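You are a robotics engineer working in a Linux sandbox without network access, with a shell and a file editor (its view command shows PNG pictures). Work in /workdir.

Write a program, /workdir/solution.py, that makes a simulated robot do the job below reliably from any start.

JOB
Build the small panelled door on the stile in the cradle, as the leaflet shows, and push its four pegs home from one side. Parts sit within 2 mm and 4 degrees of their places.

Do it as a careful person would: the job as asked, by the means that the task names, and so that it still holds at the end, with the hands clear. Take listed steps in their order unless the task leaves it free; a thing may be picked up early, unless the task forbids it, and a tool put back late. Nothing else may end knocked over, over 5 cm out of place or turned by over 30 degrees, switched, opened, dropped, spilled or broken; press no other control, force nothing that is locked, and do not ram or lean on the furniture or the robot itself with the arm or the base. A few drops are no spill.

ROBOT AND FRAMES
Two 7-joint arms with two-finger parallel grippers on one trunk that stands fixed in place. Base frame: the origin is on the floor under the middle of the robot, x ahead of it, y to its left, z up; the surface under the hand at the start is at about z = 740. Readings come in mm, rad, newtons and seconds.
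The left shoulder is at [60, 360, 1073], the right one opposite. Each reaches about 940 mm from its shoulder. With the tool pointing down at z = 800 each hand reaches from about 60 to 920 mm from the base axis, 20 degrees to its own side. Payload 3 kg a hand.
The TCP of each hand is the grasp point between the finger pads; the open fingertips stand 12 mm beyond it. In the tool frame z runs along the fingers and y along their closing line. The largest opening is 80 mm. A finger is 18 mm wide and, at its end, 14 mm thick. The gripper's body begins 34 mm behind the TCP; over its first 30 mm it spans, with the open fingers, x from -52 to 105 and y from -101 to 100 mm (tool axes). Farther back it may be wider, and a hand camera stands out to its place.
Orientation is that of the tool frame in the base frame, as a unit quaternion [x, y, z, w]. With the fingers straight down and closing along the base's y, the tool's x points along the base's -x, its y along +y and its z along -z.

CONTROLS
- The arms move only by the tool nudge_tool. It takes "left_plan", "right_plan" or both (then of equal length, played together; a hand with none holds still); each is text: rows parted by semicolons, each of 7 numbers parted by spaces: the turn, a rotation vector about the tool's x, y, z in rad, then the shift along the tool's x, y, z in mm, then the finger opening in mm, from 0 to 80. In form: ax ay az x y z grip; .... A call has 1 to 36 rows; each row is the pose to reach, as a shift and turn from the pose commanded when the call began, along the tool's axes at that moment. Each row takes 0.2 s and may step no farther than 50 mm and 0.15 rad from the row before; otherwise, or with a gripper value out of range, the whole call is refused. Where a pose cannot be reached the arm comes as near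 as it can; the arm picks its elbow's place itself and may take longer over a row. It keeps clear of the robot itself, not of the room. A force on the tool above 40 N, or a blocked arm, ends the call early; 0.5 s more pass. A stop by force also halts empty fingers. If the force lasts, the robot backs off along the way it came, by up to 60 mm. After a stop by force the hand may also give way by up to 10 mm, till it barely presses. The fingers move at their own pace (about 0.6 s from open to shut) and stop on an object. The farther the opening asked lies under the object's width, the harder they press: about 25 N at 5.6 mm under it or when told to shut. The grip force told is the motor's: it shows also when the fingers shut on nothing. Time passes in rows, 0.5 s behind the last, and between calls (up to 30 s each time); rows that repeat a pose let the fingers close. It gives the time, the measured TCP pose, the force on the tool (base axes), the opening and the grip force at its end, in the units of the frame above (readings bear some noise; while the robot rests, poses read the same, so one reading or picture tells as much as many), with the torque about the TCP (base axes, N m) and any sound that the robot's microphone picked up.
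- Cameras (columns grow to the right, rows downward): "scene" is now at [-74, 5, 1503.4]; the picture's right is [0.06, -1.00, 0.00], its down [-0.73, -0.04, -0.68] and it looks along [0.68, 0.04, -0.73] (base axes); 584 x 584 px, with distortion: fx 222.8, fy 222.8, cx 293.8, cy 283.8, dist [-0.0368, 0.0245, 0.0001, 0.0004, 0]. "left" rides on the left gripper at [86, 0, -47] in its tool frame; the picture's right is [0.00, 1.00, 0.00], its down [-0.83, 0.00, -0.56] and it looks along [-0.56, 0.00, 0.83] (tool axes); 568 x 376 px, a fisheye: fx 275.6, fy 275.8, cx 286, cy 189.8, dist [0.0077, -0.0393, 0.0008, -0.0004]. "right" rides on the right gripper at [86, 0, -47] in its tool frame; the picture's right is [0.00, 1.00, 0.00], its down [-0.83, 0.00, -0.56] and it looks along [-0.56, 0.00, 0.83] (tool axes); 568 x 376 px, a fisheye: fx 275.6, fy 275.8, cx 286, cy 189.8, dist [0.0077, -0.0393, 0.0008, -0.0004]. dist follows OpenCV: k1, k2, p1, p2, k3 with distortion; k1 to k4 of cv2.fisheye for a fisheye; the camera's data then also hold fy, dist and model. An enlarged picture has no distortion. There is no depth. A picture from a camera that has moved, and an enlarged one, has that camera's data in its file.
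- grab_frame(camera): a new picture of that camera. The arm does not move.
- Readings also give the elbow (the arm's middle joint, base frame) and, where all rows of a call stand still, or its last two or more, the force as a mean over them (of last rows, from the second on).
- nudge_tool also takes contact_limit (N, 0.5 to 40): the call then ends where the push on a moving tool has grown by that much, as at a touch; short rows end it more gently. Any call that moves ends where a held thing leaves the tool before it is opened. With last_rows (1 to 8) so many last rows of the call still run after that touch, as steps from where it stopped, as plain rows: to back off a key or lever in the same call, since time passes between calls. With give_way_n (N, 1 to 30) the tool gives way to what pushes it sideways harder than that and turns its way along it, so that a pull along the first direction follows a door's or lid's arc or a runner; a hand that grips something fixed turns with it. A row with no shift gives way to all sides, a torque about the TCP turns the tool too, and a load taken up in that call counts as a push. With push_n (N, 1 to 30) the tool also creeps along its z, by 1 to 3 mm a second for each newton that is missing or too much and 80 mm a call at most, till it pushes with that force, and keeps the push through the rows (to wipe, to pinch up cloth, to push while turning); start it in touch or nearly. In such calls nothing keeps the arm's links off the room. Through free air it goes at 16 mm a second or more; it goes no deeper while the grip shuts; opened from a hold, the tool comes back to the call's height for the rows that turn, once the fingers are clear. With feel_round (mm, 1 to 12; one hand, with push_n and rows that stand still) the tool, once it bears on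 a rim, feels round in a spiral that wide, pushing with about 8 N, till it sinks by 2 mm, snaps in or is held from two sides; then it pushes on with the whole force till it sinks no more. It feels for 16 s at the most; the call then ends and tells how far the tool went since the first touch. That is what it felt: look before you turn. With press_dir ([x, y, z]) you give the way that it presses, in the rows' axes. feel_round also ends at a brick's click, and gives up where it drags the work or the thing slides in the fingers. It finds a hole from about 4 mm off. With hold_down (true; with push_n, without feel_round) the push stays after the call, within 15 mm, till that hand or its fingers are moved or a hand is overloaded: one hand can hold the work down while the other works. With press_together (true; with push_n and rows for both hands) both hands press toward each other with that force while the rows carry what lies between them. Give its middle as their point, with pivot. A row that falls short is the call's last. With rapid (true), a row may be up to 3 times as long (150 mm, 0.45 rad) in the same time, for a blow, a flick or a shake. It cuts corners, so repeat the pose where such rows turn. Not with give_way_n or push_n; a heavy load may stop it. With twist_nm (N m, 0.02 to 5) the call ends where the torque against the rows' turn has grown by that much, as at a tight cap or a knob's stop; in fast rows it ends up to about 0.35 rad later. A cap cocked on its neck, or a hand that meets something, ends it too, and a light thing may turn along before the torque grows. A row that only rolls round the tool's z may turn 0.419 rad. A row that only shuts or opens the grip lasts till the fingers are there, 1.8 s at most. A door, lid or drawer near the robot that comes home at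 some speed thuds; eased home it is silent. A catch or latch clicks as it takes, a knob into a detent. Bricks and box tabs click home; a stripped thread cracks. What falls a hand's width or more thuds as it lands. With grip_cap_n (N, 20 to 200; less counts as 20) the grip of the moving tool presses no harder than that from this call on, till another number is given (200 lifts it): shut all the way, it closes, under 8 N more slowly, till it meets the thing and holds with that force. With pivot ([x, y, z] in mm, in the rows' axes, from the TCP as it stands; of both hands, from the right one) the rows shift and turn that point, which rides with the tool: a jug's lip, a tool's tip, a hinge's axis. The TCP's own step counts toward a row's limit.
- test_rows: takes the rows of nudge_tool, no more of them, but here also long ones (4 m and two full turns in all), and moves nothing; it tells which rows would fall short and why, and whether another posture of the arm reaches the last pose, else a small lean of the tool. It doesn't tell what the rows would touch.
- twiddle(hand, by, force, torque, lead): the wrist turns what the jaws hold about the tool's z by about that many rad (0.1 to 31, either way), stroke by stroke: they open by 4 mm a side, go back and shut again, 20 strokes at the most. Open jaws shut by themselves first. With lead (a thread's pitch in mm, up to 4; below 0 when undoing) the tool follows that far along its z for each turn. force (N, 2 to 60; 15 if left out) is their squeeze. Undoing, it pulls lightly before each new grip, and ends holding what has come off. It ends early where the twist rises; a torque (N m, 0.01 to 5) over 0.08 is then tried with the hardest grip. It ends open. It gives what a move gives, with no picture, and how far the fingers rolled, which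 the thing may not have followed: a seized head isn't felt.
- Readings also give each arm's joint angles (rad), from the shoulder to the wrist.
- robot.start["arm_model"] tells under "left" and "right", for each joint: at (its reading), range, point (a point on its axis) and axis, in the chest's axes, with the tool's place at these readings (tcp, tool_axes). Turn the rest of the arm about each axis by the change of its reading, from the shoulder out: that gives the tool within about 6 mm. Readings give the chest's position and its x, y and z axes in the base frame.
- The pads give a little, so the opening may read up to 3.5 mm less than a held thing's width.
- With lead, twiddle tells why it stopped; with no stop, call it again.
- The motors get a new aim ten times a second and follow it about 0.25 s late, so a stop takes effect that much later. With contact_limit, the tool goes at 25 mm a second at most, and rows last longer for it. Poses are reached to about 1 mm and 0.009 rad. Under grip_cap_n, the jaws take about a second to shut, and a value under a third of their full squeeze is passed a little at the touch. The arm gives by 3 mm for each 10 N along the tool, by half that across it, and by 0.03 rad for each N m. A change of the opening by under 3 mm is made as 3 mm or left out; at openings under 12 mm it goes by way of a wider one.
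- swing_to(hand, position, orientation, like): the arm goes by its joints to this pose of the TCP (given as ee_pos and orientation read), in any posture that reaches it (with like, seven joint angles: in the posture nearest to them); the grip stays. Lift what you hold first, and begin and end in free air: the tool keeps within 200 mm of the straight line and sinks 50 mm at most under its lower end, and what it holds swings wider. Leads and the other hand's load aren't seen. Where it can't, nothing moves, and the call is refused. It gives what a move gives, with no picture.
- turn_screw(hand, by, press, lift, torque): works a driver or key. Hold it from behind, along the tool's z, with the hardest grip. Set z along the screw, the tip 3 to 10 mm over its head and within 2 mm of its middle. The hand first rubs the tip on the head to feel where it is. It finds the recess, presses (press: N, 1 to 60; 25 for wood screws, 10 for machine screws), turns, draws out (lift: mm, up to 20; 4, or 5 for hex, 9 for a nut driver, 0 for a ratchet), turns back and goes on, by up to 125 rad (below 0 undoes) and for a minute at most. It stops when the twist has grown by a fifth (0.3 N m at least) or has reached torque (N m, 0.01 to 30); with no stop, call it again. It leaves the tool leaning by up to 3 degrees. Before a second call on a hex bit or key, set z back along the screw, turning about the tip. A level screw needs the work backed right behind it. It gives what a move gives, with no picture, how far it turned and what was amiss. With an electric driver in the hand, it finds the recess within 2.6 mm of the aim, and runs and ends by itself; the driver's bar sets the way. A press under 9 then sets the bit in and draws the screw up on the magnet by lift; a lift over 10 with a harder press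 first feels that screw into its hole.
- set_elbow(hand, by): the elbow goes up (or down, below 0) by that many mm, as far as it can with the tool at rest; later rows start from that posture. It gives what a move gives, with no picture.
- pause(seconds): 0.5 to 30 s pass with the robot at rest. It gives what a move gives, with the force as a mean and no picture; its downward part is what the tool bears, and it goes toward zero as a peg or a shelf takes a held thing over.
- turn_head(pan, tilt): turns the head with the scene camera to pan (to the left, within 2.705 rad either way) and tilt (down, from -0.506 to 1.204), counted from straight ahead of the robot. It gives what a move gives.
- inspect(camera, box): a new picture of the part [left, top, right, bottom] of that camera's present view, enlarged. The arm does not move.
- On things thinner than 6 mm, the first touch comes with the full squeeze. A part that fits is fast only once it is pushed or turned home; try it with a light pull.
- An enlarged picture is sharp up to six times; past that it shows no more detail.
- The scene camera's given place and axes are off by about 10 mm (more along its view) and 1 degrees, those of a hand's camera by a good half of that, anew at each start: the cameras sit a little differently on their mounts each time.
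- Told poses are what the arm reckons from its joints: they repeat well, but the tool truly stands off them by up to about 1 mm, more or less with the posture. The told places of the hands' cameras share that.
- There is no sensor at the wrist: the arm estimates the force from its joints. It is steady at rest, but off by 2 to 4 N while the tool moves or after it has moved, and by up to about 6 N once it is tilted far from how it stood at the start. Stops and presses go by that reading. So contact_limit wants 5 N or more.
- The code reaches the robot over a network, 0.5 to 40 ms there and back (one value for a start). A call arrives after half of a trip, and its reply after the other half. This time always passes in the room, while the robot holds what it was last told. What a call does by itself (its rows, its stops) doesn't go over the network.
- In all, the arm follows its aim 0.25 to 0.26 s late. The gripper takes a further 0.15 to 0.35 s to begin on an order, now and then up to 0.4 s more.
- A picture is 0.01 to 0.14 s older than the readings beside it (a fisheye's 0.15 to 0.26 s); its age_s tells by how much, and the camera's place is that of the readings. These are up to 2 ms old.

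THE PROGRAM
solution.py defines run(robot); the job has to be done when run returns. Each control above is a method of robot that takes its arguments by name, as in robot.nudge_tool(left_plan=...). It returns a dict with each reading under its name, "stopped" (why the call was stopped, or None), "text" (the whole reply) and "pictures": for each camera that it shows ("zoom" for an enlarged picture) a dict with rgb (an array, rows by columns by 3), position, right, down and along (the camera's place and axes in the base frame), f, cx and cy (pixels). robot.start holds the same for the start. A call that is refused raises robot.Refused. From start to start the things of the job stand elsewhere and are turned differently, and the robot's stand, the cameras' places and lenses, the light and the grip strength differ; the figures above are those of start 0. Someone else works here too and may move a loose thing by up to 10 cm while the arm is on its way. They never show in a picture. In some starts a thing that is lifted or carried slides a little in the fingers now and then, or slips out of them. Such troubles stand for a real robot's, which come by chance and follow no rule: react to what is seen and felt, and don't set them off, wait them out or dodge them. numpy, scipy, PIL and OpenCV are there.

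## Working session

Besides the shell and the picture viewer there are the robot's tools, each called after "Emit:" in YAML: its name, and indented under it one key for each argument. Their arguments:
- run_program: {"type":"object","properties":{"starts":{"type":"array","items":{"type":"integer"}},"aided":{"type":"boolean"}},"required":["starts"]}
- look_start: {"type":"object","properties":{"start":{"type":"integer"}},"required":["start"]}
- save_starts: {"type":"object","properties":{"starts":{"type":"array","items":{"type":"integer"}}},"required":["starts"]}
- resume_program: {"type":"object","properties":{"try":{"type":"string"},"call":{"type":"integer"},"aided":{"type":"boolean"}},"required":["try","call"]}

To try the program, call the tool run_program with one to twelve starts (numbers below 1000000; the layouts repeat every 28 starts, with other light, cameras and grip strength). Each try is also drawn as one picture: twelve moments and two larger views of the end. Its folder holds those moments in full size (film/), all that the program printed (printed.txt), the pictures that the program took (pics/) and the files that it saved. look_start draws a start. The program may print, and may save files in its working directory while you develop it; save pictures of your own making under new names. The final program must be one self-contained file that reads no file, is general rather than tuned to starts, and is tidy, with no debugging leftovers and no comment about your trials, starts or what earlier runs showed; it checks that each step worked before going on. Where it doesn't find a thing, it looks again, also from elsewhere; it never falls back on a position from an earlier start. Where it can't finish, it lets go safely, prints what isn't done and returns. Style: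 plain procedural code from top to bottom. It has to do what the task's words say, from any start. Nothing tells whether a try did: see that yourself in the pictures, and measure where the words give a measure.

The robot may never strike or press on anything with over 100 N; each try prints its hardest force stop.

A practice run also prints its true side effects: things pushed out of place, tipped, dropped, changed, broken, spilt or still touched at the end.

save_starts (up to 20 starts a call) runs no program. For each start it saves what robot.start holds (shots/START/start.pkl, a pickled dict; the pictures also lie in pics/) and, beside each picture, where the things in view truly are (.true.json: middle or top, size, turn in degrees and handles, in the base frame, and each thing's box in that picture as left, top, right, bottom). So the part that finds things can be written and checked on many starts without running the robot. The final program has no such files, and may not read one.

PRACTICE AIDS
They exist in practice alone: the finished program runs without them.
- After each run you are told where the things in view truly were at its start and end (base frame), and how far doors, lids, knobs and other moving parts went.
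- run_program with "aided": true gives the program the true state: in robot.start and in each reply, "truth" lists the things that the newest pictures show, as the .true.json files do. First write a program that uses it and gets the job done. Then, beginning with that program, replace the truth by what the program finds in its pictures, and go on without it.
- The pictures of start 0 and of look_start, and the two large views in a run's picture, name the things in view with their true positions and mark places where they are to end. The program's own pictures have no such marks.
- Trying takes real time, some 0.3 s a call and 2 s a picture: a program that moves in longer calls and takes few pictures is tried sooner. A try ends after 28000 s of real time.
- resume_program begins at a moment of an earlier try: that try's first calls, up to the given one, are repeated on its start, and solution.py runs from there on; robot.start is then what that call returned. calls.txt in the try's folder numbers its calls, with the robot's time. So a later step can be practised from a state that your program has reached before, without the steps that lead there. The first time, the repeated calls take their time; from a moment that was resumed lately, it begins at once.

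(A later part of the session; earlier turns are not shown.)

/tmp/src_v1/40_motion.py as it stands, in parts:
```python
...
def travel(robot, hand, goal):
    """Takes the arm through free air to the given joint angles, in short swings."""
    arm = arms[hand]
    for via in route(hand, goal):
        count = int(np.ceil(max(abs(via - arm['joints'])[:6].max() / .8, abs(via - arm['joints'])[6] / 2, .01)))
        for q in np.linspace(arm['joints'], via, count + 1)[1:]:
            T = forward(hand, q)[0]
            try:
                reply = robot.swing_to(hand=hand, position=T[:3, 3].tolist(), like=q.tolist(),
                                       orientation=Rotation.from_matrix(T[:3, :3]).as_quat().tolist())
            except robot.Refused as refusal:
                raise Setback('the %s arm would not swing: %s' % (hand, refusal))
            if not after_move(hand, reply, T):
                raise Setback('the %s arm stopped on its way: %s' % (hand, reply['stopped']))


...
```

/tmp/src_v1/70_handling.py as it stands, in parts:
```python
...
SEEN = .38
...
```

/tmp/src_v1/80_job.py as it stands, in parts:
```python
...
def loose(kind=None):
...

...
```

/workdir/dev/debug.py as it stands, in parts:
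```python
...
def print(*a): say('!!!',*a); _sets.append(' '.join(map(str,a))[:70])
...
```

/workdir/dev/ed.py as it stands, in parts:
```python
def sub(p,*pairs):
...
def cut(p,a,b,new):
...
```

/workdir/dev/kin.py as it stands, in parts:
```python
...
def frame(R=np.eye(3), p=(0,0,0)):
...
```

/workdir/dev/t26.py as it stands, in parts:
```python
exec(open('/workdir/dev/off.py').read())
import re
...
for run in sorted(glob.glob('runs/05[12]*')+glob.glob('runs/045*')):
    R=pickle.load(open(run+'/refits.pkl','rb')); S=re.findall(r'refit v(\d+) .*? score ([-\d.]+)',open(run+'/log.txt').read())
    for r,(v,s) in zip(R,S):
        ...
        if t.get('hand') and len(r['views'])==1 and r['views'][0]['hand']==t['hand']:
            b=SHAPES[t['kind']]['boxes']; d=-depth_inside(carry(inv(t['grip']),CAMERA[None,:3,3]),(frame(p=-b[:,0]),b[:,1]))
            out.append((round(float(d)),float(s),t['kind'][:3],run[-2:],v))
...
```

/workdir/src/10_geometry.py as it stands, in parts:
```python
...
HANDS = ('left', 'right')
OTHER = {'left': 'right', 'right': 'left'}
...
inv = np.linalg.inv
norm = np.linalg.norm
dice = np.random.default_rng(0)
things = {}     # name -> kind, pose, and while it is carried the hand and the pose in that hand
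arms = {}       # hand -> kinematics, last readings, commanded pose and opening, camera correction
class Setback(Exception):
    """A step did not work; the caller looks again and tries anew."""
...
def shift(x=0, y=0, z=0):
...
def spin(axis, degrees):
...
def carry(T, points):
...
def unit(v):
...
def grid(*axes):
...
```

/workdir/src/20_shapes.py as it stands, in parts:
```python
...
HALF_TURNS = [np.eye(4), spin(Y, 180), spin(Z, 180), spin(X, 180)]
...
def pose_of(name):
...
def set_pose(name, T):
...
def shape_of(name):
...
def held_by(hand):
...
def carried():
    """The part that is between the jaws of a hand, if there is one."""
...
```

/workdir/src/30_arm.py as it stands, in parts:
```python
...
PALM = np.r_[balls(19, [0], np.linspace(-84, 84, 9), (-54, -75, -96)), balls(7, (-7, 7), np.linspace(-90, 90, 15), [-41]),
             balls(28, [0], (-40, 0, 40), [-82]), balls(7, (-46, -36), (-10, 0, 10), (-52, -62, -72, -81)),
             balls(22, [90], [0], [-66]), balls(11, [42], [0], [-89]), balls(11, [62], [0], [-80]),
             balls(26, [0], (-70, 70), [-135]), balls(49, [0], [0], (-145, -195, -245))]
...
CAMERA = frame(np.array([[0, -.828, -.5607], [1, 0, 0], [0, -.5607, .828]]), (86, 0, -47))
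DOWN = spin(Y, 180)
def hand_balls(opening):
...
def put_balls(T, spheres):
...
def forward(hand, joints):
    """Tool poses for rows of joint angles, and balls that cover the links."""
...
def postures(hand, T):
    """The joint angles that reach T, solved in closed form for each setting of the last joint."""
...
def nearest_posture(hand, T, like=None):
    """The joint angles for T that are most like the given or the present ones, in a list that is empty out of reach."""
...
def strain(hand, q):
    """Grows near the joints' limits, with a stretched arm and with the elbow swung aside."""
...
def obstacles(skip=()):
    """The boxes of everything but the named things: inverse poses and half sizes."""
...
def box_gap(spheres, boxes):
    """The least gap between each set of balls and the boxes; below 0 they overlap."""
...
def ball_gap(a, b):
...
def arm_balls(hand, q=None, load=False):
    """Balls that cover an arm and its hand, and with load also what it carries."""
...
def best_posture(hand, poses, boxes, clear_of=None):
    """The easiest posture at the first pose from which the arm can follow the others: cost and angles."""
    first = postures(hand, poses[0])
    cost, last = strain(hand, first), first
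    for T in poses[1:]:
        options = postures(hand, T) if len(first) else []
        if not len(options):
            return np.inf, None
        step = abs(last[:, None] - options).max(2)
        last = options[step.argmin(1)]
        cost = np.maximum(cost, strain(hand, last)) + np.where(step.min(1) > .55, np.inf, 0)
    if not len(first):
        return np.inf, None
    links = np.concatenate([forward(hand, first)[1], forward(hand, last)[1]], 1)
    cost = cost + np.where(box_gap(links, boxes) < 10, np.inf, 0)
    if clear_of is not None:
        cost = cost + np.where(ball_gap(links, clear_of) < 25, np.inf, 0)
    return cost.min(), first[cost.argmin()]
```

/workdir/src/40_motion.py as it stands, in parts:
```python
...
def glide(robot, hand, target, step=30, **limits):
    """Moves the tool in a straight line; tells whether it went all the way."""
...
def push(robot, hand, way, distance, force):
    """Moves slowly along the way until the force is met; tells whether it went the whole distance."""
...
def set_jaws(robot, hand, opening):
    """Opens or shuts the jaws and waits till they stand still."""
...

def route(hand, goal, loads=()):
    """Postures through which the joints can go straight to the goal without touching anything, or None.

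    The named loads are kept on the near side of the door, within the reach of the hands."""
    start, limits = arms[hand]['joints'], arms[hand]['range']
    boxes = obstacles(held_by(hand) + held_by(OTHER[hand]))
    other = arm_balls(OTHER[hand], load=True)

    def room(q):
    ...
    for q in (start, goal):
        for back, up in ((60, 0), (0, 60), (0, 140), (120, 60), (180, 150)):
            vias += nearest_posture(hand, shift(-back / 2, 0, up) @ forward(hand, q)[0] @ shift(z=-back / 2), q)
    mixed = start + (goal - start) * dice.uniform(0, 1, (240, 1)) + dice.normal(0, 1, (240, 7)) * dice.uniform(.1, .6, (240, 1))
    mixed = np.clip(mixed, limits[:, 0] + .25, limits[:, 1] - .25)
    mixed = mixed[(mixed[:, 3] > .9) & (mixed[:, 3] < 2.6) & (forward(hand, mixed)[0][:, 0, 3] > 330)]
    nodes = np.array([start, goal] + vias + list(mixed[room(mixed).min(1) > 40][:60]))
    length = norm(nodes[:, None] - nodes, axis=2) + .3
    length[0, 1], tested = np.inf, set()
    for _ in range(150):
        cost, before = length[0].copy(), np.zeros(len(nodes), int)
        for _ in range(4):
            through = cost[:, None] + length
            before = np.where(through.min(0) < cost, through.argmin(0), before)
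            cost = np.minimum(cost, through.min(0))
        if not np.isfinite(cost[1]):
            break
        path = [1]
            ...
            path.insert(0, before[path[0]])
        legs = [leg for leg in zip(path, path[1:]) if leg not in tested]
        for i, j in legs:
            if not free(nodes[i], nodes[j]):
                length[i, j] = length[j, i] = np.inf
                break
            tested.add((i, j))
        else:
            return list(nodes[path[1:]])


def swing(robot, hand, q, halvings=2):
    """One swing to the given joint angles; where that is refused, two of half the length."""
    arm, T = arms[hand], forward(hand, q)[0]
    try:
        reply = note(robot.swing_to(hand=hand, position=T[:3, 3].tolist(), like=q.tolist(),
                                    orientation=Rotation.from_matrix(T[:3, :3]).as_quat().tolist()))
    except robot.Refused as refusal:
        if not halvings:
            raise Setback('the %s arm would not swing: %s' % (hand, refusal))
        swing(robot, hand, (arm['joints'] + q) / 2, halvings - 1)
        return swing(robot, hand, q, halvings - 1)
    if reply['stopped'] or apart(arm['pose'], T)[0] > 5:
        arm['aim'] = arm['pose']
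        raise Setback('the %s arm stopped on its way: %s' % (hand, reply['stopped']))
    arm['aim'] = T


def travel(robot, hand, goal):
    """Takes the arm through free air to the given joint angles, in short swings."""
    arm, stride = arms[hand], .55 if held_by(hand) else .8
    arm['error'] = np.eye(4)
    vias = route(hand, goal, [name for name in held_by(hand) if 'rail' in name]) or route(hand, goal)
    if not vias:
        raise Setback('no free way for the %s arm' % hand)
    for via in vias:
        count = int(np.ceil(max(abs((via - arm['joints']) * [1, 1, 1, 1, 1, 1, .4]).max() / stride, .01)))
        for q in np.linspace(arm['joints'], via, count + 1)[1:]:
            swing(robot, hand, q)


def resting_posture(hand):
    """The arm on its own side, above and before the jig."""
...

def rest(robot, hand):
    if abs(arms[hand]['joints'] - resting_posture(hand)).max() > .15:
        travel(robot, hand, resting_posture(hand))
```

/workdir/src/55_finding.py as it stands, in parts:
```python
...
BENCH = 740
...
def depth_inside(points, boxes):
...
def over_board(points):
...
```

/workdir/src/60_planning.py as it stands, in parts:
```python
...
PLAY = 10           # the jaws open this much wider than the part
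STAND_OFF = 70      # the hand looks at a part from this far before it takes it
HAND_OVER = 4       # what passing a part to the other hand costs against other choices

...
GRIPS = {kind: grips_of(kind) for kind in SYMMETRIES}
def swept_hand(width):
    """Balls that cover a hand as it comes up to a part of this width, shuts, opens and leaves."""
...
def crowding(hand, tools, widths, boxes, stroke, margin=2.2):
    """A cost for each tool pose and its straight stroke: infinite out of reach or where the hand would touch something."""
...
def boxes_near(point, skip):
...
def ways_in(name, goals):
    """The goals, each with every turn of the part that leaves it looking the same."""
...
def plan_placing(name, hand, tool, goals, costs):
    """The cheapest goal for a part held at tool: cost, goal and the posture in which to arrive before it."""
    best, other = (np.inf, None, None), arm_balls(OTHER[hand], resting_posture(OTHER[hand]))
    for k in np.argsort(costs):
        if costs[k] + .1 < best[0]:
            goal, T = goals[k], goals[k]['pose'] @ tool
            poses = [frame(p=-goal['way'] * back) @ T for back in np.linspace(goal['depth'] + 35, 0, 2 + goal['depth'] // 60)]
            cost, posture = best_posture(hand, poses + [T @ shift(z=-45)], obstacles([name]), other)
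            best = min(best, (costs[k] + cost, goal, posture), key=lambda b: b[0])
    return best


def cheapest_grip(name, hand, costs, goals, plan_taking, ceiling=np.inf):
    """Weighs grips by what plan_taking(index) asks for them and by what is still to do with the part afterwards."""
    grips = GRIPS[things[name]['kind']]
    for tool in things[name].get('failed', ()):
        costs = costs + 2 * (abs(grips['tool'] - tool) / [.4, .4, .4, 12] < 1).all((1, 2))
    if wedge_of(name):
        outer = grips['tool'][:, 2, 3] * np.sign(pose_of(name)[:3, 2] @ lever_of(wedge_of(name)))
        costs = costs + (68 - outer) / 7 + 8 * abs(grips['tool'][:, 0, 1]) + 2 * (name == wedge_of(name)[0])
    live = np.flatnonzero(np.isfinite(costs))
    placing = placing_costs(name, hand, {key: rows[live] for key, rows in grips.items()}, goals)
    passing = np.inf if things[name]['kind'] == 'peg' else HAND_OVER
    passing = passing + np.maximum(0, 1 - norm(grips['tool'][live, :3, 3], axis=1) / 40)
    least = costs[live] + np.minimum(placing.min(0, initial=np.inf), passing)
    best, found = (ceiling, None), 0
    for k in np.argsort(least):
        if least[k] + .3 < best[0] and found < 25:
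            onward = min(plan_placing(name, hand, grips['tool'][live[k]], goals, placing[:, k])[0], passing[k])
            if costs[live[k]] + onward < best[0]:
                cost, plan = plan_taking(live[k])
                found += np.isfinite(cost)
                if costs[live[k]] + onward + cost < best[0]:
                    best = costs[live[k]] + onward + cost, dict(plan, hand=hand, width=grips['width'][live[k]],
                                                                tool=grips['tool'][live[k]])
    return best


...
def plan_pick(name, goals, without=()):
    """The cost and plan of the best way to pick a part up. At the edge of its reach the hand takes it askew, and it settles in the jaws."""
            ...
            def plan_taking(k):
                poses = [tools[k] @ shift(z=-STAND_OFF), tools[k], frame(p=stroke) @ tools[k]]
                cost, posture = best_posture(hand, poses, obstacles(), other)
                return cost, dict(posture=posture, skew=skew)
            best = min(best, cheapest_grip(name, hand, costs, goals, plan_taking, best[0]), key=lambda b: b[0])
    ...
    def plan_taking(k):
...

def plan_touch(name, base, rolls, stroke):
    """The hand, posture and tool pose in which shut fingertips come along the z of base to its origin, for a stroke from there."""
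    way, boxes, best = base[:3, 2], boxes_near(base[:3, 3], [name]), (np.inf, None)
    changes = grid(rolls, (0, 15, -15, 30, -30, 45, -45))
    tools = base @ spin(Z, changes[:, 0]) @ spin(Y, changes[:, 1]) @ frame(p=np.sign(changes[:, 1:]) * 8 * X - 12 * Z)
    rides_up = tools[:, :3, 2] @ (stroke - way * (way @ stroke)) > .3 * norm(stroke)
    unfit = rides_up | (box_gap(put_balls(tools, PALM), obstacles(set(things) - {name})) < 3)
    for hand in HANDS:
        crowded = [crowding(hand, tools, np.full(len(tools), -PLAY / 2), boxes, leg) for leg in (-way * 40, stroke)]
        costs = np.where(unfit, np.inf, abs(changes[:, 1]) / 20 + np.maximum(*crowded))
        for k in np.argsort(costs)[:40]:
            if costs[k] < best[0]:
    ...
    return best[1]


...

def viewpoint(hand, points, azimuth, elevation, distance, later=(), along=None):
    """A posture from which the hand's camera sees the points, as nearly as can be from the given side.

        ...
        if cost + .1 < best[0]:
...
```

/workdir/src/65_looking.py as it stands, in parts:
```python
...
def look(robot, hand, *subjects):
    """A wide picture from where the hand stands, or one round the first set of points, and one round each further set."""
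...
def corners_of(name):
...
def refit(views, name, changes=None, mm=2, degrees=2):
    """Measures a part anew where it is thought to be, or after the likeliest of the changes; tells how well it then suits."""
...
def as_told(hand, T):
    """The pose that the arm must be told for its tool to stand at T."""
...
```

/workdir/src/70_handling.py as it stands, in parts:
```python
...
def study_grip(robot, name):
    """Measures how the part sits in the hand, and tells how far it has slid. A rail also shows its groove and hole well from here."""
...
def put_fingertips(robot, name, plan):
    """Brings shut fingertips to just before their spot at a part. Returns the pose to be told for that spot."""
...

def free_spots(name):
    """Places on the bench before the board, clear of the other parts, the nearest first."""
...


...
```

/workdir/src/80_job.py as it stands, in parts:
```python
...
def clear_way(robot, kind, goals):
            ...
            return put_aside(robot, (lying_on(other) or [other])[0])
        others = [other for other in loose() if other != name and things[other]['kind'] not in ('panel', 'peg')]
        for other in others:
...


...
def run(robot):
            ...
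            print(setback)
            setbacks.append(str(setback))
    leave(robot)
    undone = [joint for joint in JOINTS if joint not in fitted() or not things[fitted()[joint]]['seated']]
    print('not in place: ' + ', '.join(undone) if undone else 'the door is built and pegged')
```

View /tmp/m.jpg

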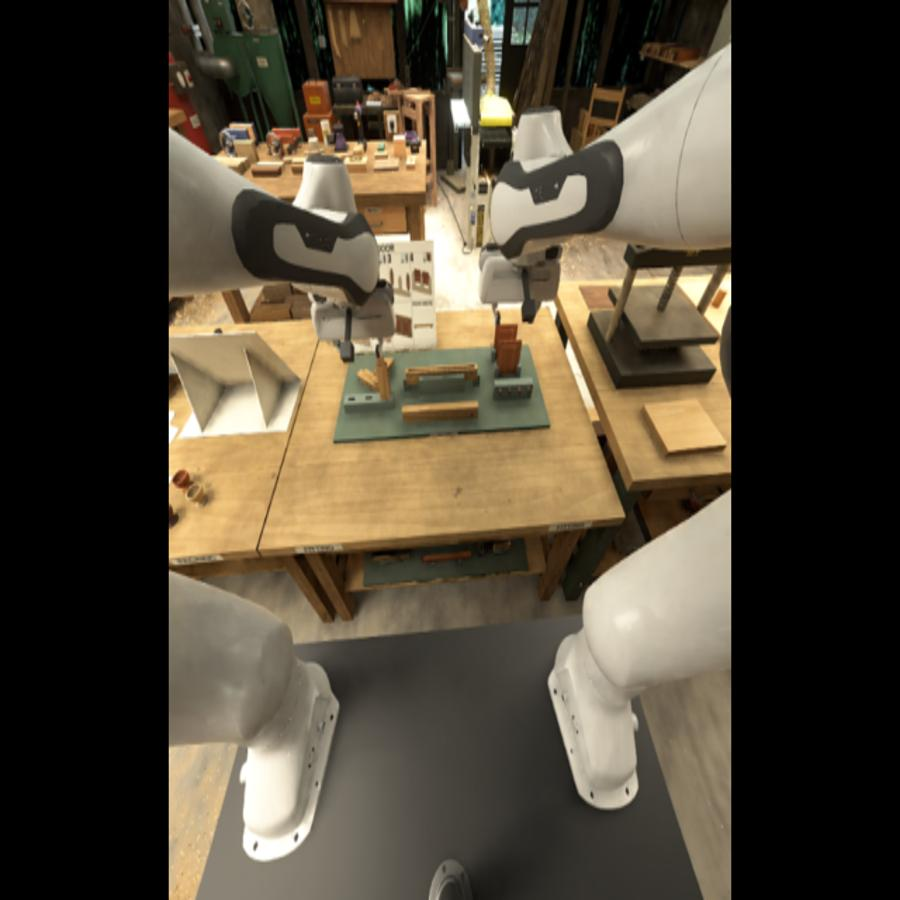

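```bash
cd /workdir && sed -i "s/CAMERA\[None,:3,3\]/(CAMERA@r['arms'][t['hand']]['lens'])[None,:3,3]/; s/^d=json.*//; s/\[:40\]/[:22]/" dev/t26.py && python3 dev/t26.py; cat src/10_geometry.py | sed -n '1,86p'
```

```text
[(8, 0.39, 'mid', '69', '6'), (15, 0.61, 'end', '67', '19'), (16, 0.73, 'sti', '21', '49'), (16, 0.83, 'end', '65', '2'), (16, 0.85, 'end', '65', '3'), (17, 0.79, 'end', '65', '9'), (17, 0.83, 'end', '65', '8'), (18, 0.81, 'sti', '75', '41'), (20, 0.72, 'sti', '75', '39'), (20, 0.78, 'end', '75', '2'), (20, 0.79, 'mid', '24', '2'), (20, 0.81, 'end', '75', '3'), (22, 0.78, 'end', '66', '3'), (22, 0.82, 'end', '63', '20'), (22, 0.85, 'end', '61', '7'), (23, 0.8, 'end', '24', '14'), (23, 0.8, 'end', '66', '2'), (23, 0.81, 'mid', '78', '2'), (24, 0.78, 'end', '62', '9'), (24, 0.86, 'end', '59', '9'), (28, 0.77, 'end', '23', '13'), (28, 0.77, 'end', '74', '7')]
"""Builds the panelled door: middle rail, end rails, panels, top stile, pegs.

Every part is found by fitting its edges to pictures from the hand cameras. It is picked up,
passed from hand to hand where reach or grip demand it, lined up over its joint by sight, pushed
home and measured again. Lengths are in mm; poses are 4 x 4 matrices in the base frame.
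"""
import itertools

import cv2
import numpy as np
from scipy.spatial.transform import Rotation

HANDS = ('left', 'right')
OTHER = {'left': 'right', 'right': 'left'}
SIDE = {'left': 1, 'right': -1}
X, Y, Z = np.eye(3)
inv = np.linalg.inv
norm = np.linalg.norm
dice = np.random.default_rng(0)

things = {}     # name -> kind, pose, and while it is carried the hand and the pose in that hand
arms = {}       # hand -> kinematics, last readings, commanded pose and opening, camera correction


class Setback(Exception):
    """A step did not work; the caller looks again and tries anew."""


# ---------------------------------------------------------------- poses

def frame(R=np.eye(3), p=(0, 0, 0)):
    T = np.zeros(np.broadcast_shapes(np.shape(R)[:-2], np.shape(p)[:-1]) + (4, 4))
    T[..., :3, :3], T[..., :3, 3], T[..., 3, 3] = R, p, 1
    return T


def turn(axis, angle):
    K = np.cross(np.eye(3), axis)
    a = np.asarray(angle)[..., None, None]
    return np.eye(3) + np.sin(a) * K + (1 - np.cos(a)) * (K @ K)


def shift(x=0, y=0, z=0):
    return frame(p=(x, y, z))


def spin(axis, degrees):
    return frame(turn(axis, np.radians(degrees)))


def twist(v):
    """The pose of a shift v[:3] and a rotation vector v[3:]."""
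    v = np.asarray(v, float)
    return frame(Rotation.from_rotvec(v[..., 3:]).as_matrix(), v[..., :3])


def untwist(T):
    return np.r_[T[:3, 3], Rotation.from_matrix(T[:3, :3]).as_rotvec()]


def apart(A, B):
    """Distance and angle in degrees between two poses."""
    d = untwist(inv(A) @ B)
    return norm(d[:3]), np.degrees(norm(d[3:]))


def flip(R):
    return np.swapaxes(R, -1, -2)


def rotate(R, v):
    return (R @ np.asarray(v)[..., None])[..., 0]


def carry(T, points):
    return np.asarray(points, float) @ flip(T[..., :3, :3]) + (T[..., None, :3, 3] if T.ndim > 2 else T[:3, 3])


def unit(v):
    return v / (norm(v, axis=-1, keepdims=True) + 1e-12)


def grid(*axes):
    return np.array(list(itertools.product(*axes)), float)
```

```bash
cd /workdir && python3 - <<'EOF'
exec(open('/workdir/dev/ed.py').read())
sub('30_arm.py',
"""    first = postures(hand, poses[0])
    cost, last = strain(hand, first), first
    for T in poses[1:]:
        options = postures(hand, T) if len(first) else []
        if not len(options):
            return np.inf, None
        step = abs(last[:, None] - options).max(2)
        last = options[step.argmin(1)]
        cost = np.maximum(cost, strain(hand, last)) + np.where(step.min(1) > .55, np.inf, 0)
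    if not len(first):
        return np.inf, None
    links = np.concatenate([forward(hand, first)[1], forward(hand, last)[1]], 1)
    cost = cost + np.where(box_gap(links, boxes) < 10, np.inf, 0)
    if clear_of is not None:
        cost = cost + np.where(ball_gap(links, clear_of) < 25, np.inf, 0)
    return cost.min(), first[cost.argmin()]
""",
"""    cost, stages = 0, []
    for T in poses:
        options = postures(hand, T)
        if not len(options):
            return np.inf, None
        if stages:
            step = abs(stages[-1][:, None] - options).max(2)
            options, cost = options[step.argmin(1)], np.where(step.min(1) > .55, np.inf, cost)
        stages.append(options)
        cost = np.maximum(cost, strain(hand, options))
    links = np.concatenate(forward(hand, np.array(stages))[1], 1)
    cost = cost + np.where(box_gap(links, boxes) < 10, np.inf, 0)
    if clear_of is not None:
        cost = cost + np.where(ball_gap(links, clear_of) < 25, np.inf, 0)
    return cost.min(), stages[0][cost.argmin()]
""")
sub('60_planning.py',
"""                cost, posture = best_posture(hand, poses, obstacles(), other)
                return cost, dict(posture=posture, skew=skew)""",
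"""                cost, posture = best_posture(hand, poses, obstacles(without), other)
                return cost, dict(posture=posture, skew=skew)""",
"""    \"\"\"Weighs grips by what plan_taking(index) asks for them and by what is still to do with the part afterwards.\"\"\"
    grips = GRIPS[things[name]['kind']]
""",
"""    \"\"\"Weighs grips by what plan_taking(index) asks for them and by what is still to do with the part afterwards.

    The part is kept from coming so near the hand's camera that it blinds it.\"\"\"
    grips = GRIPS[things[name]['kind']]
    lens = (pose_of(name) @ grips['tool'] @ CAMERA @ arms[hand]['lens'])[:, None, :3, 3]
    costs = costs + np.maximum(0, 19 + depth_inside(lens, obstacles(set(things) - {name})))
""")
cut('40_motion.py','def route(hand, goal, loads=()):','    length[0, 1], tested',
'''def drop_risk(hand, q):
    """Grows as the hand's load is carried high, or where it would fall behind the door or off the bench."""
    x, y, z = np.moveaxis((forward(hand, q)[0] @ things[held_by(hand)[0]]['grip'])[..., :3, 3], -1, 0)
    outside = np.maximum(abs(x - pose_of('jig')[0, 3] + 240) - 130, abs(y) - 450)
    return (z - BENCH) / 100 + np.maximum(0, outside + (z - BENCH) / 3) / 25


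def waypoints(hand, start, goal):
    """Postures to try on the way: drawn back from either end, with a load also low over the open bench, and some at random."""
    vias, limits = [], arms[hand]['range']
    for q in (start, goal):
        for back, up in ((60, 0), (0, 60), (0, 140), (120, 60), (180, 150)):
            vias += nearest_posture(hand, shift(-back / 2, 0, up) @ forward(hand, q)[0] @ shift(z=-back / 2), q)
    for name in held_by(hand)[:1]:
        first, last = (forward(hand, np.array([start, goal]))[0] @ things[name]['grip'])[:, :3, 3]
        for share, x, z in grid(np.linspace(0, 1, 5), (-110, -220), (110, 170, 250)):
            q, spot = start + share * (goal - start), (pose_of('jig')[0, 3] + x, (first + share * (last - first))[1], BENCH + z)
            load = forward(hand, q)[0] @ things[name]['grip']
            vias += nearest_posture(hand, frame(load[:3, :3], spot) @ inv(things[name]['grip']), q)
    mixed = start + (goal - start) * dice.uniform(0, 1, (240, 1)) + dice.normal(0, 1, (240, 7)) * dice.uniform(.1, .6, (240, 1))
    mixed = np.clip(mixed, limits[:, 0] + .25, limits[:, 1] - .25)
    return vias, mixed[(mixed[:, 3] > .9) & (mixed[:, 3] < 2.6) & (forward(hand, mixed)[0][:, 0, 3] > 330)]


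def route(hand, goal):
    """Postures through which the joints can go straight to the goal without touching anything."""
    start, boxes = arms[hand]['joints'], obstacles(held_by(hand) + held_by(OTHER[hand]))
    other = arm_balls(OTHER[hand], load=True)

    def room(q):
        spheres = arm_balls(hand, q, load=True)
        return np.minimum(box_gap(spheres, boxes), ball_gap(spheres[:, ::2], other[::2]) - 10)

    ends = np.array([start, goal])
    at_ends = room(ends)

    def free(a, b):
        q = np.linspace(a, b, int(abs(b - a).max() / .05) + 3)
        needed = np.minimum(30, at_ends - 2 + 60 * abs(q[:, None] - ends).max(2)).min(1)
        return all((room(q[k::4]) > needed[k::4]).all() for k in (2, 0, 1, 3) if len(q) > k)

    if not held_by(hand) and free(start, goal):
        return [goal]
    vias, mixed = waypoints(hand, start, goal)
    nodes = np.array([start, goal] + [q for q in vias if free(q, q)] + list(mixed[room(mixed) > 40][:60]))
    length, tested = norm(nodes[:, None] - nodes, axis=2) + .3, set()
    if held_by(hand):
        length *= 1 + drop_risk(hand, np.linspace(nodes[:, None], nodes, 9)[1::2]).mean(0)
''')
sub('40_motion.py',
"""    length[0, 1], tested = np.inf, set()
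    for _ in range(150):""","""    for _ in range(250):""",
"""            return list(nodes[path[1:]])
""","""            return list(nodes[path[1:]])
    raise Setback('no free way for the %s arm' % hand)
""",
"""    vias = route(hand, goal, [name for name in held_by(hand) if 'rail' in name]) or route(hand, goal)
    if not vias:
        raise Setback('no free way for the %s arm' % hand)
    for via in vias:
""","""    for via in route(hand, goal):
""")
EOF
sed -n '78,108p' src/40_motion.py; grep -n "^BENCH" src/*.py
cat > dev/t27.py <<'EOF'
exec(open('/workdir/dev/off.py').read())
import re
new=route
src=open('/workdir/keep/src_051/40_motion.py').read(); exec(src[src.index('def route'):src.index('def swing')]); old=route
tot={}
for run in sorted(glob.glob('/workdir/runs/052*'))[int(sys.argv[1]):int(sys.argv[2])]:
    R=pickle.load(open(run+'/refits.pkl','rb'))
    for a,b in zip(R,R[1:]):
        n=a['name']; h=a['things'][n].get('hand')
        if not h or b['things'][n].get('hand')!=h: continue
        q,g=a['arms'][h]['joints'],b['arms'][h]['joints']
        if abs(q-g).max()<.2: continue
        things.clear(); things.update(a['things']); arms.update(a['arms']); arms[h]['error']=np.eye(4)
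        out=[]
        for f in (old,new):
            t0=time.time()
            try: v=f(h,g)
            except Setback: out.append('none'); continue
            dt=time.time()-t0
            Q=np.concatenate([np.linspace(a_,b_,int(norm(b_-a_)/.03)+10) for a_,b_ in zip([q]+v,v)]); P=(forward(h,Q)[0]@things[n]['grip'])[:,:3,3]
            bad=(P[:,0]+(P[:,2]-740)/4>790); ds=np.r_[0,norm(np.diff(P,axis=0),axis=1)]
            tot.setdefault((things[n]['kind'][-4:],f is new),[]).append([len(Q),bad.sum(),ds.sum(),ds[bad].sum(),P[:,2].mean(),dt])
            out.append('v%d len %3d far %3d x %3.0f..%3.0f z %4.0f %.1fs'%(len(v),len(Q),bad.sum(),P[:,0].min(),P[:,0].max(),P[:,2].max(),dt))
        if len(sys.argv)>3 or 'none' in out: print(run[-2:],n[:9].ljust(9),' | '.join(out))
for k in sorted(tot): print(k,len(tot[k]),np.mean(tot[k],0))
EOF
python3 dev/t27.py 0 2 v
```

```text
        needed = np.minimum(30, at_ends - 2 + 60 * abs(q[:, None] - ends).max(2)).min(1)
        return all((room(q[k::4]) > needed[k::4]).all() for k in (2, 0, 1, 3) if len(q) > k)

    if not held_by(hand) and free(start, goal):
        return [goal]
    vias, mixed = waypoints(hand, start, goal)
    nodes = np.array([start, goal] + [q for q in vias if free(q, q)] + list(mixed[room(mixed) > 40][:60]))
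    length, tested = norm(nodes[:, None] - nodes, axis=2) + .3, set()
    if held_by(hand):
        length *= 1 + drop_risk(hand, np.linspace(nodes[:, None], nodes, 9)[1::2]).mean(0)
    for _ in range(250):
        cost, before = length[0].copy(), np.zeros(len(nodes), int)
        for _ in range(4):
            through = cost[:, None] + length
            before = np.where(through.min(0) < cost, through.argmin(0), before)
            cost = np.minimum(cost, through.min(0))
        if not np.isfinite(cost[1]):
            break
        path = [1]
        while path[0]:
            path.insert(0, before[path[0]])
        legs = [leg for leg in zip(path, path[1:]) if leg not in tested]
        for i, j in legs:
            if not free(nodes[i], nodes[j]):
                length[i, j] = length[j, i] = np.inf
                break
            tested.add((i, j))
        else:
            return list(nodes[path[1:]])
    raise Setback('no free way for the %s arm' % hand)

src/55_finding.py:3:BENCH = 740
66 rail 2    v2 len 149 far  89 x 525..856 z 1006 0.1s | v2 len 170 far  29 x 522..856 z  910 0.3s
66 rail 3    v2 len 129 far 129 x 790..820 z  962 0.1s | v4 len 189 far  40 x 570..820 z  931 0.3s
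66 rail 1    v2 len 151 far 138 x 686..790 z 1282 0.1s | v3 len 194 far  10 x 569..790 z  931 0.3s
66 rail 2    v2 len 106 far  78 x 526..810 z 1079 0.1s | v3 len 132 far  10 x 526..790 z  995 0.2s
66 near pane v2 len  48 far  48 x 790..843 z 1042 0.1s | v2 len  45 far  45 x 790..832 z 1047 0.3s
66 far panel v2 len 108 far  80 x 600..903 z 1136 0.1s | v2 len 134 far  42 x 554..903 z  930 0.3s
66 far panel v2 len  99 far  44 x 601..790 z 1085 0.1s | v2 len 102 far  11 x 545..790 z 1041 0.3s
66 top stile v3 len 133 far  34 x 599..791 z 1049 0.2s | v3 len 154 far  15 x 466..791 z 1095 0.4s
66 peg 1     v2 len  61 far   0 x 658..724 z  912 0.0s | v2 len  64 far   0 x 507..724 z  874 0.2s
66 peg 2     v2 len  63 far   0 x 625..723 z  875 0.1s | v2 len  54 far   0 x 612..723 z  832 0.2s
66 peg 4     v3 len 191 far   0 x 638..724 z 1111 0.2s | v3 len 198 far   0 x 570..724 z  936 0.4s
66 peg 3     v2 len 136 far   0 x 623..723 z  932 0.1s | v3 len 161 far   0 x 630..723 z  932 0.3s
67 rail 3    v2 len 110 far 109 x 769..847 z 1004 0.1s | v3 len 159 far  13 x 569..790 z  933 0.3s
67 rail 1    v2 len 121 far 102 x 727..790 z 1084 0.1s | v2 len 125 far  14 x 422..790 z  932 0.2s
67 rail 2    v1 len 113 far 113 x 793..857 z  932 0.0s | v3 len 210 far  42 x 569..857 z  935 0.3s
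67 near pane v2 len  48 far  48 x 789..874 z 1171 0.1s | v2 len  46 far  46 x 789..830 z 1099 0.3s
67 far panel v2 len 105 far  75 x 599..904 z 1157 0.1s | v2 len 134 far  43 x 554..904 z  930 0.3s
67 far panel v2 len 100 far  17 x 595..789 z 1068 0.1s | v2 len 104 far  13 x 438..789 z 1043 0.2s
67 top stile v2 len 134 far  29 x 584..791 z 1069 0.2s | v2 len 124 far  22 x 550..791 z 1066 0.4s
67 peg 1     v2 len  58 far   0 x 669..723 z  946 0.1s | v2 len  65 far   0 x 569..723 z  845 0.2s
67 peg 2     v2 len  46 far   0 x 683..722 z  867 0.0s | v2 len  48 far   0 x 666..722 z  817 0.2s
67 peg 3     v2 len  96 far   0 x 433..723 z  935 0.1s | v2 len 100 far   0 x 441..723 z  935 0.2s
67 peg 4     v2 len 181 far   0 x 606..726 z  935 0.1s | v3 len 211 far   0 x 529..723 z  935 0.3s
('anel', False) 6 [  84.67   52.    481.09  338.08 1022.      0.07]
('anel', True) 6 [ 94.17  33.33 514.62 215.02 968.65   0.27]
('peg', False) 8 [104.     0.   528.48   0.   860.07   0.08]
('peg', True) 8 [112.62   0.   569.6    0.   830.66   0.26]
('rail', False) 7 [125.57 108.29 565.94 448.97 948.26   0.09]
('rail', True) 7 [168.43  22.57 705.09  93.93 881.13   0.29]
('tile', False) 2 [ 133.5    31.5   501.69   73.42 1001.05    0.17]
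('tile', True) 2 [139.    18.5  732.64 123.41 955.84   0.37]
```

```bash
cd /workdir && python3 dev/t27.py 2 12; sed -n '150,236p' src/55_finding.py; grep -n "^FOUND\|^SEEN" src/*.py
```

```text
('anel', False) 24 [  86.04   54.96  513.07  384.07 1023.88    0.07]
('anel', True) 24 [103.79  32.62 502.33 193.04 959.8    0.29]
('peg', False) 28 [117.96   0.   546.21   0.   860.57   0.09]
('peg', True) 28 [130.61   0.   639.48   0.   825.23   0.27]
('rail', False) 32 [125.75  97.53 585.69 475.85 946.79   0.09]
('rail', True) 32 [178.06  23.78 740.59 113.1  876.3    0.31]
('tile', False) 8 [112.    39.   449.35 145.44 979.47   0.12]
('tile', True) 8 [120.75  21.   493.78  77.67 930.15   0.32]
    side = unit(np.cross((.01, .02, 1), way))
    axes = np.roll(np.eye(3), half.argmax() + 1, axis=1)
    play = max(0, half.max() - norm(ends[1] - ends[0]) / 2) + 3
    rolls = frame(np.c_[side, np.cross(way, side), way], ends.mean(0)) @ spin(Z, np.arange(0, 360, 12))
    corners = frame(p=grid([(axes @ half)[0]], (axes @ half)[1] * np.array([-1, 1]), np.arange(-play, play + 1, 3.5)))
    return (rolls[:, None] @ corners @ frame(axes)).reshape(-1, 4, 4)


def depth_inside(points, boxes):
    return -box_gap(np.concatenate([points, 0 * points[..., :1]], -1), boxes)


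def clashes(shape, poses, boxes):
    """Whether more than a corner of the shape would lie inside the boxes."""
    return (depth_inside(carry(poses, .8 * shape['skin'][::3])[..., None, :], boxes) > 1).mean(-1) > .13


def same_place(A, B, mm):
    return min(norm(carry(A @ S, 20 * np.eye(3)) - carry(B, 20 * np.eye(3)), axis=1).max() for S in HALF_TURNS) < mm


def over_board(points):
    return (abs(carry(inv(pose_of('jig')), points)[..., :2]) < (170, 430)).all(-1)


def guess_peg(views, centre, radius):
    """Rough poses of a peg that lies on the board or the bench: at the spots that are redder than what is round them."""
    span = np.arange(-radius, radius, 3.)
    points = grid(span + centre[0], span + centre[1], [BENCH + 6.5])
    points[:, 2] += 12 * over_board(points)
    green, _, shown = np.swapaxes([tints(view, points, standing()) for view in views], 0, 1)
    red = np.where(shown.sum(0) > 1, (1 - shown - green).min(0), -.04).reshape(len(span), -1)
    spots = cv2.blur(cv2.morphologyEx(np.float32(red), cv2.MORPH_TOPHAT, np.ones((7, 7))), (3, 3))
    poses = (frame(p=points[np.argsort(-spots.ravel())[:60]])[:, None] @ spin(Z, np.arange(0, 360, 12))).reshape(-1, 4, 4)
    return list(poses[np.argsort(-likeness(views, SHAPES['peg'], poses, 1000))[:100]])


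def guess_poses(views, shape, centre, radius):
    """Rough poses at which a part of this shape may lie, best first."""
    if shape is SHAPES['peg']:
        return guess_peg(views, centre, radius)
    boxes, tried, found = obstacles(), [], []
    for ends in straight_edges(views, centre, radius, .4 * shape['boxes'][0, 1].max()):
        known = depth_inside(ends[:, None], boxes).min() > -2.5
        if known or len(tried) > 60 or any(norm(np.cross(ends - a, unit(b - a)), axis=1).max() < 1.5 for a, b in tried):
            continue
        tried.append(ends)
        poses = poses_along(ends, shape)
        poses = poses[np.argsort(-likeness(views, shape, poses, 90))[:30]]
        scores = likeness(views, shape, poses, 500) * wooden(views, shape, poses) - clashes(shape, poses, boxes)
        found.append((scores.max(), poses[scores.argmax()]))
    return [T for score, T in sorted(found, key=lambda f: -f[0]) if score > .15]


def pick_out(views, name, kind, guesses, needed):
    """Fits a part from the first few guesses that are free of known things and keeps the best; tells how well it suits."""
    shape, boxes, tried, found = SHAPES[kind], obstacles(), [], [(0, None)]
    for T in guesses:
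        if len(tried) > (5 if max(f[0] for f in found) > needed else 20):
            break
        if not clashes(shape, T, boxes) and not any(same_place(T, t, 5) for t in tried):
            tried.append(T)
            step = climb(lambda tries, _: likeness(views, shape, T @ twist(tries), 300), spread_of(2.5, 4), 6, 120)
            things[name] = dict(kind=kind, pose=T @ twist(step))
            search(views, [name], 3, 4)
            search(views, [name], 1.5, 2)
            adjust(views, [[name]], [], slack=None)
            votes, thing = support(views, name), things.pop(name)
            likely = wooden(views, shape, thing['pose'][None])[0] * (not clashes(shape, thing['pose'], boxes))
            found.append((likely * votes.sum() / (len(votes) + 100), thing))
    score, thing = max(found, key=lambda f: f[0])
    if score > needed:
        things[name] = thing
    return score


def rail_evidence(views, name):
    """Votes for a middle rail, for an end rail, and for an end rail with its groove the other way."""
    thing, votes = things[name], []
    for kind, S in (('middle rail', np.eye(4)), ('end rail', np.eye(4)), ('end rail', spin(Z, 180))):
        key = 'grip' if thing.get('hand') else 'pose'
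        things[name] = {**thing, 'kind': kind, key: thing[key] @ S}
        votes.append((support(views, name) - .45).sum())
    things[name] = thing
    return np.array(votes)


src/55_finding.py:4:FOUND = (.58, .52)  # how well a part must suit the pictures to count as found, in a first and a second search
src/55_finding.py:5:SEEN = .38          # and to count as seen where it was expected
```

```bash
cd /workdir && python3 - <<'EOF'
exec(open('/workdir/dev/ed.py').read())
sub('40_motion.py',
"""def rest(robot, hand):""",
"""def resting_arm(hand):
    return arm_balls(hand, resting_posture(hand))


def rest(robot, hand):""")
s=open('/workdir/src/60_planning.py').read().replace("arm_balls(OTHER[hand], resting_posture(OTHER[hand]))","resting_arm(OTHER[hand])"); open('/workdir/src/60_planning.py','w').write(s)
cut('60_planning.py','def plan_touch(','def viewpoint(',
'''def plan_touch(name, base, rolls, stroke, keep_off=None):
    """The hand, posture and tool pose in which shut fingertips come along the z of base to its origin, for a stroke from there.

    keep_off names the hands that may do it, each with balls that cover the other arm."""
    way, boxes, best = base[:3, 2], boxes_near(base[:3, 3], [name]), (np.inf, None)
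    changes = grid(rolls, (0, 15, -15, 30, -30, 45, -45))
    tools = base @ spin(Z, changes[:, 0]) @ spin(Y, changes[:, 1]) @ frame(p=np.sign(changes[:, 1:]) * 8 * X - 12 * Z)
    rides_up = tools[:, :3, 2] @ (stroke - way * (way @ stroke)) > .3 * norm(stroke)
    unfit = rides_up | (box_gap(put_balls(tools, PALM), obstacles(set(things) - {name})) < 3)
    for hand, other in (keep_off or {hand: resting_arm(OTHER[hand]) for hand in HANDS}).items():
        crowded = [crowding(hand, tools, np.full(len(tools), -PLAY / 2), boxes, leg) for leg in (-way * 40, stroke)]
        too_near = ball_gap(put_balls(tools, swept_hand(0)), other) < 25
        costs = np.where(unfit | too_near, np.inf, abs(changes[:, 1]) / 20 + np.maximum(*crowded))
        for k in np.argsort(costs)[:40]:
            if costs[k] < best[0]:
                poses = [frame(p=leg) @ tools[k] for leg in (-way * 45, way * 8, stroke + way * 8)]
                cost, posture = best_posture(hand, poses, obstacles(), other)
                best = min(best, (costs[k] + cost, dict(hand=hand, posture=posture, tool=tools[k], way=way, stroke=stroke)), key=lambda b: b[0])
    return best[1]


def tipped_up(degrees):
    """A panel's pose, from lying flat, once it has rocked on its raised field and turned on about the end that is down."""
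    return shift(-7, 0, -38) @ spin(Y, 13) @ shift(4, 0, -18) @ spin(Y, degrees - 13) @ shift(3, 0, 56)


def scoop_path(roll):
    """Tool poses, from a flat panel, that put a finger under its raised end, stand it up and come to a grip on it."""
    stages = ((13, 41, 19, -60), (13, 41, 19, 5), (22, 32, 19, 5), (44, 14, 19, 5), (66, 0, 19, 6), (66, 0, 19, 24), (78, 0, 1, 25))
    return np.array([tipped_up(degrees) @ shift(-1, 0, 58) @ spin(Y, skew) @ shift(above, 0, -depth) @ DOWN @ spin(Z, roll)
                     for degrees, skew, above, depth in stages])


def plan_scoop(name):
    """For a panel that lies flat, and is too wide for the jaws: which hand presses which end down, and how the other comes."""
    best, boxes = (np.inf, None), boxes_near(pose_of(name)[:3, 3], [name])
    for S, hand, roll in itertools.product(HALF_TURNS, HANDS, (90, -90)):
        flat = pose_of(name) @ S
        if things[name]['kind'] == 'panel' and flat[2, 0] > .998:
            tools = flat @ scoop_path(roll)
            cost, posture = best_posture(hand, [*tools, shift(z=60) @ tools[-1]], obstacles())
            if cost < best[0] and box_gap(put_balls(tools, hand_balls(SCOOP_OPENING)), boxes).min() > 0:
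                other = np.r_[arm_balls(hand, posture), np.concatenate(put_balls(tools[:3], hand_balls(SCOOP_OPENING)))]
                press = plan_touch(name, flat @ shift(3, 0, -54) @ spin(Y, -90), (0, 180), -5 * Z, {OTHER[hand]: other})
                best = (cost, dict(hand=hand, posture=posture, turn=S, roll=roll, press=press)) if press else best
    return best[1]


def laid_flat(name, T):
    """The pose nearest to T in which a part lies on the board or the bench."""
    up = abs(T[2, :3]).argmax()
    R = Rotation.align_vectors([Z], [T[:3, up] * np.sign(T[2, up])])[0].as_matrix() @ T[:3, :3]
    return frame(R, (*T[:2, 3], BENCH + 12 * over_board(T[:3, 3]) + shape_of(name)['corners'][:, up].max()))


def plan_shove(name, goals):
    """The shortest level push from behind that takes a lying part to where it can be picked up, or None."""
    T, (middle, half), boxes = pose_of(name), shape_of(name)['boxes'][0], obstacles([name])
    skin, up = shape_of(name)['skin'], abs(T[2, :3]).argmax()
    rolls = range(0, 360, 30 if things[name]['kind'] == 'peg' else 90)
    for distance, axis, sign in itertools.product(range(25, 210, 20), {0, 1, 2} - {up}, (-1, 1)):
        way = unit(sign * T[:3, axis] * [1, 1, 0])
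        spot = carry(T, middle) - sign * T[:3, axis] * half[axis] - 19 * way + (half[up] - 5.5) * Z
        end = laid_flat(name, frame(p=way * distance) @ T)
        passed = np.array([frame(p=way * mm) @ T for mm in range(5, distance + 15, 5)] + [end])
        free = depth_inside(carry(passed, skin), boxes).max() < 4
        plan = free and plan_touch(name, frame(np.c_[np.cross(Z, way), way, -Z], spot), rolls, way * (distance + 12))
        set_pose(name, end)
        helps = plan and (plan_scoop(name) or plan_pick(name, ways_in(name, goals))[1])
        set_pose(name, T)
        if helps:
            return plan


''')
sub('60_planning.py',"""HAND_OVER = 4 ""","""SCOOP_OPENING = 44  # the jaws' opening as a finger goes under a panel
HAND_OVER = 4 """)
sub('70_handling.py',
"""def free_spots(name):""",
'''def scoop(robot, name, plan):
    """Takes up a panel that lies flat: one hand presses an end down, the other stands it up by the raised end and grips it."""
    hand, presser, thing = plan['hand'], OTHER[plan['hand']], things[name]
    touch = put_fingertips(robot, name, plan['press'])
    push(robot, presser, -Z, 14, 6)
    set_pose(name, laid_flat(name, pose_of(name) @ plan['turn']) @ tipped_up(13))
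    set_jaws(robot, hand, SCOOP_OPENING)
    travel(robot, hand, plan['posture'])
    rocked = refit([look(robot, hand, None, corners_of(name))], name) > SEEN and pose_of(name)[2, 2] > .17
    flat = laid_flat(name, pose_of(name) @ inv(tipped_up(13)))
    path = as_told(hand, flat @ scoop_path(plan['roll']))
    for T in path[:3] if rocked else ():
        glide(robot, hand, T, 4, contact_limit=8)
    glide(robot, presser, touch @ shift(z=-STAND_OFF), 8)
    if not rocked:
        thing['lost'] = True
        raise Setback('the %s did not tip up' % name)
    rest(robot, presser)
    for T in path[3:]:
        glide(robot, hand, T, 4, contact_limit=12, grip_cap_n=200)
    set_jaws(robot, hand, 0)
    thing.update(hand=hand, grip=inv(scoop_path(plan['roll'])[-1]) @ tipped_up(78))
    glide(robot, hand, shift(z=60) @ arms[hand]['aim'], 5)
    study_grip(robot, name)


def free_spots(name):''')
sub('80_job.py',
"""    \"\"\"Puts aside a loose part that lies on one of this kind or hems it in, or else pushes that one into the open.\"\"\"""",
"""    \"\"\"Where no part of this kind can be gripped: puts aside what lies on one or hems it in, scoops it up or pushes it into the open.\"\"\"""",
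"""        others = [other for other in loose() if other != name""",
"""        plan = plan_scoop(name)
        if plan:
            return scoop(robot, name, plan)
        others = [other for other in loose() if other != name""",
"""            setbacks.append(str(setback))
""","""            setbacks.append(str(setback))
            if carried() and setbacks[-2:] == [str(setback)] * 2:
                things[carried()]['awkward'] = True
""")
EOF
python3 -c "import scipy; print(scipy.__version__)"; cat dev/t22.py
```

```text
1.16.1
exec(open('/workdir/dev/off.py').read())
from multiprocessing import Pool
ST={'stile':('046_start27/state_624','top stile'),'panel':('046_start27/state_520',None),'end rail':('046_start27/state_407',None),'peg':('046_start27/state_788',None)}
def one(a):
    kind,seed=a; rng=np.random.default_rng(seed)
    things.clear(); t,ar=pickle.load(open('/workdir/runs/%s.pkl'%ST[kind][0],'rb')); things.update(t); arms.update(ar)
    name=loose(kind)[0]; J=pose_of('jig')
    while 1:
        p=carry(J,(rng.uniform(-250,110),rng.uniform(-300,300)*(.6 if kind=='stile' else 1),0))
        R=spin(Z,rng.normal(0,25)+180*rng.integers(2) if kind=='stile' else rng.uniform(0,360))@spin(Y,0 if kind=='peg' else rng.choice([-90,90]))
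        h={'peg':6.5,'panel':7}.get(kind,11)
        T=frame(p=p+(h+12*bool(over_board(p)))*Z)@R
        set_pose(name,T)
        if depth_inside(carry(T,shape_of(name)['skin']),obstacles([name]))<1.5: break
    goals = [goal_for(joint, short) for joint in JOINTS for short in SHORT.get(kind, [0]) if JOINTS[joint][0] == kind and joint not in fitted() and entered(goal_for(joint, short), 2)]
    t0=time.time(); aside=resting_places(name) if kind=='peg' else []
    r='pick' if plan_pick(name,ways_in(name,goals))[1] else 'aside' if aside and plan_pick(name,ways_in(name,aside))[1] else 'shove' if plan_shove(name,goals+aside[:12]) else 'NONE'
    return kind,r,np.round(carry(inv(J),T[:3,3])).tolist(),round(np.degrees(np.arctan2(*T[:2,1][::-1]))),round(time.time()-t0)
if __name__=='__main__':
    with Pool(4) as P: R=P.map(one,[(k,s) for k in sys.argv[2:] for s in range(int(sys.argv[1]))],1)
    for k in sys.argv[2:]:
        print(k,{w:sum(r[:2]==(k,w) for r in R) for w in ('pick','aside','shove','NONE')},'max t',max(r[4] for r in R if r[0]==k)); print('  ',[r[2:4] for r in R if r[:2]==(k,'NONE')])
```

```bash
cd /workdir && sed -i "s/r='pick' if plan_pick(name,ways_in(name,goals))\[1\] else/r='pick' if plan_pick(name,ways_in(name,goals))[1] else 'scoop' if plan_scoop(name) else/; s/('pick','aside'/('pick','scoop','aside'/; s/rng.uniform(-250,110)/rng.uniform(-350,0)/; s/Pool(4)/Pool(2)/" dev/t22.py && time python3 dev/t22.py 40 panel
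```

```text
Still running in the background as job /tmp/bash_jobs.1000/7008da6b7926 (pid 6041).
```

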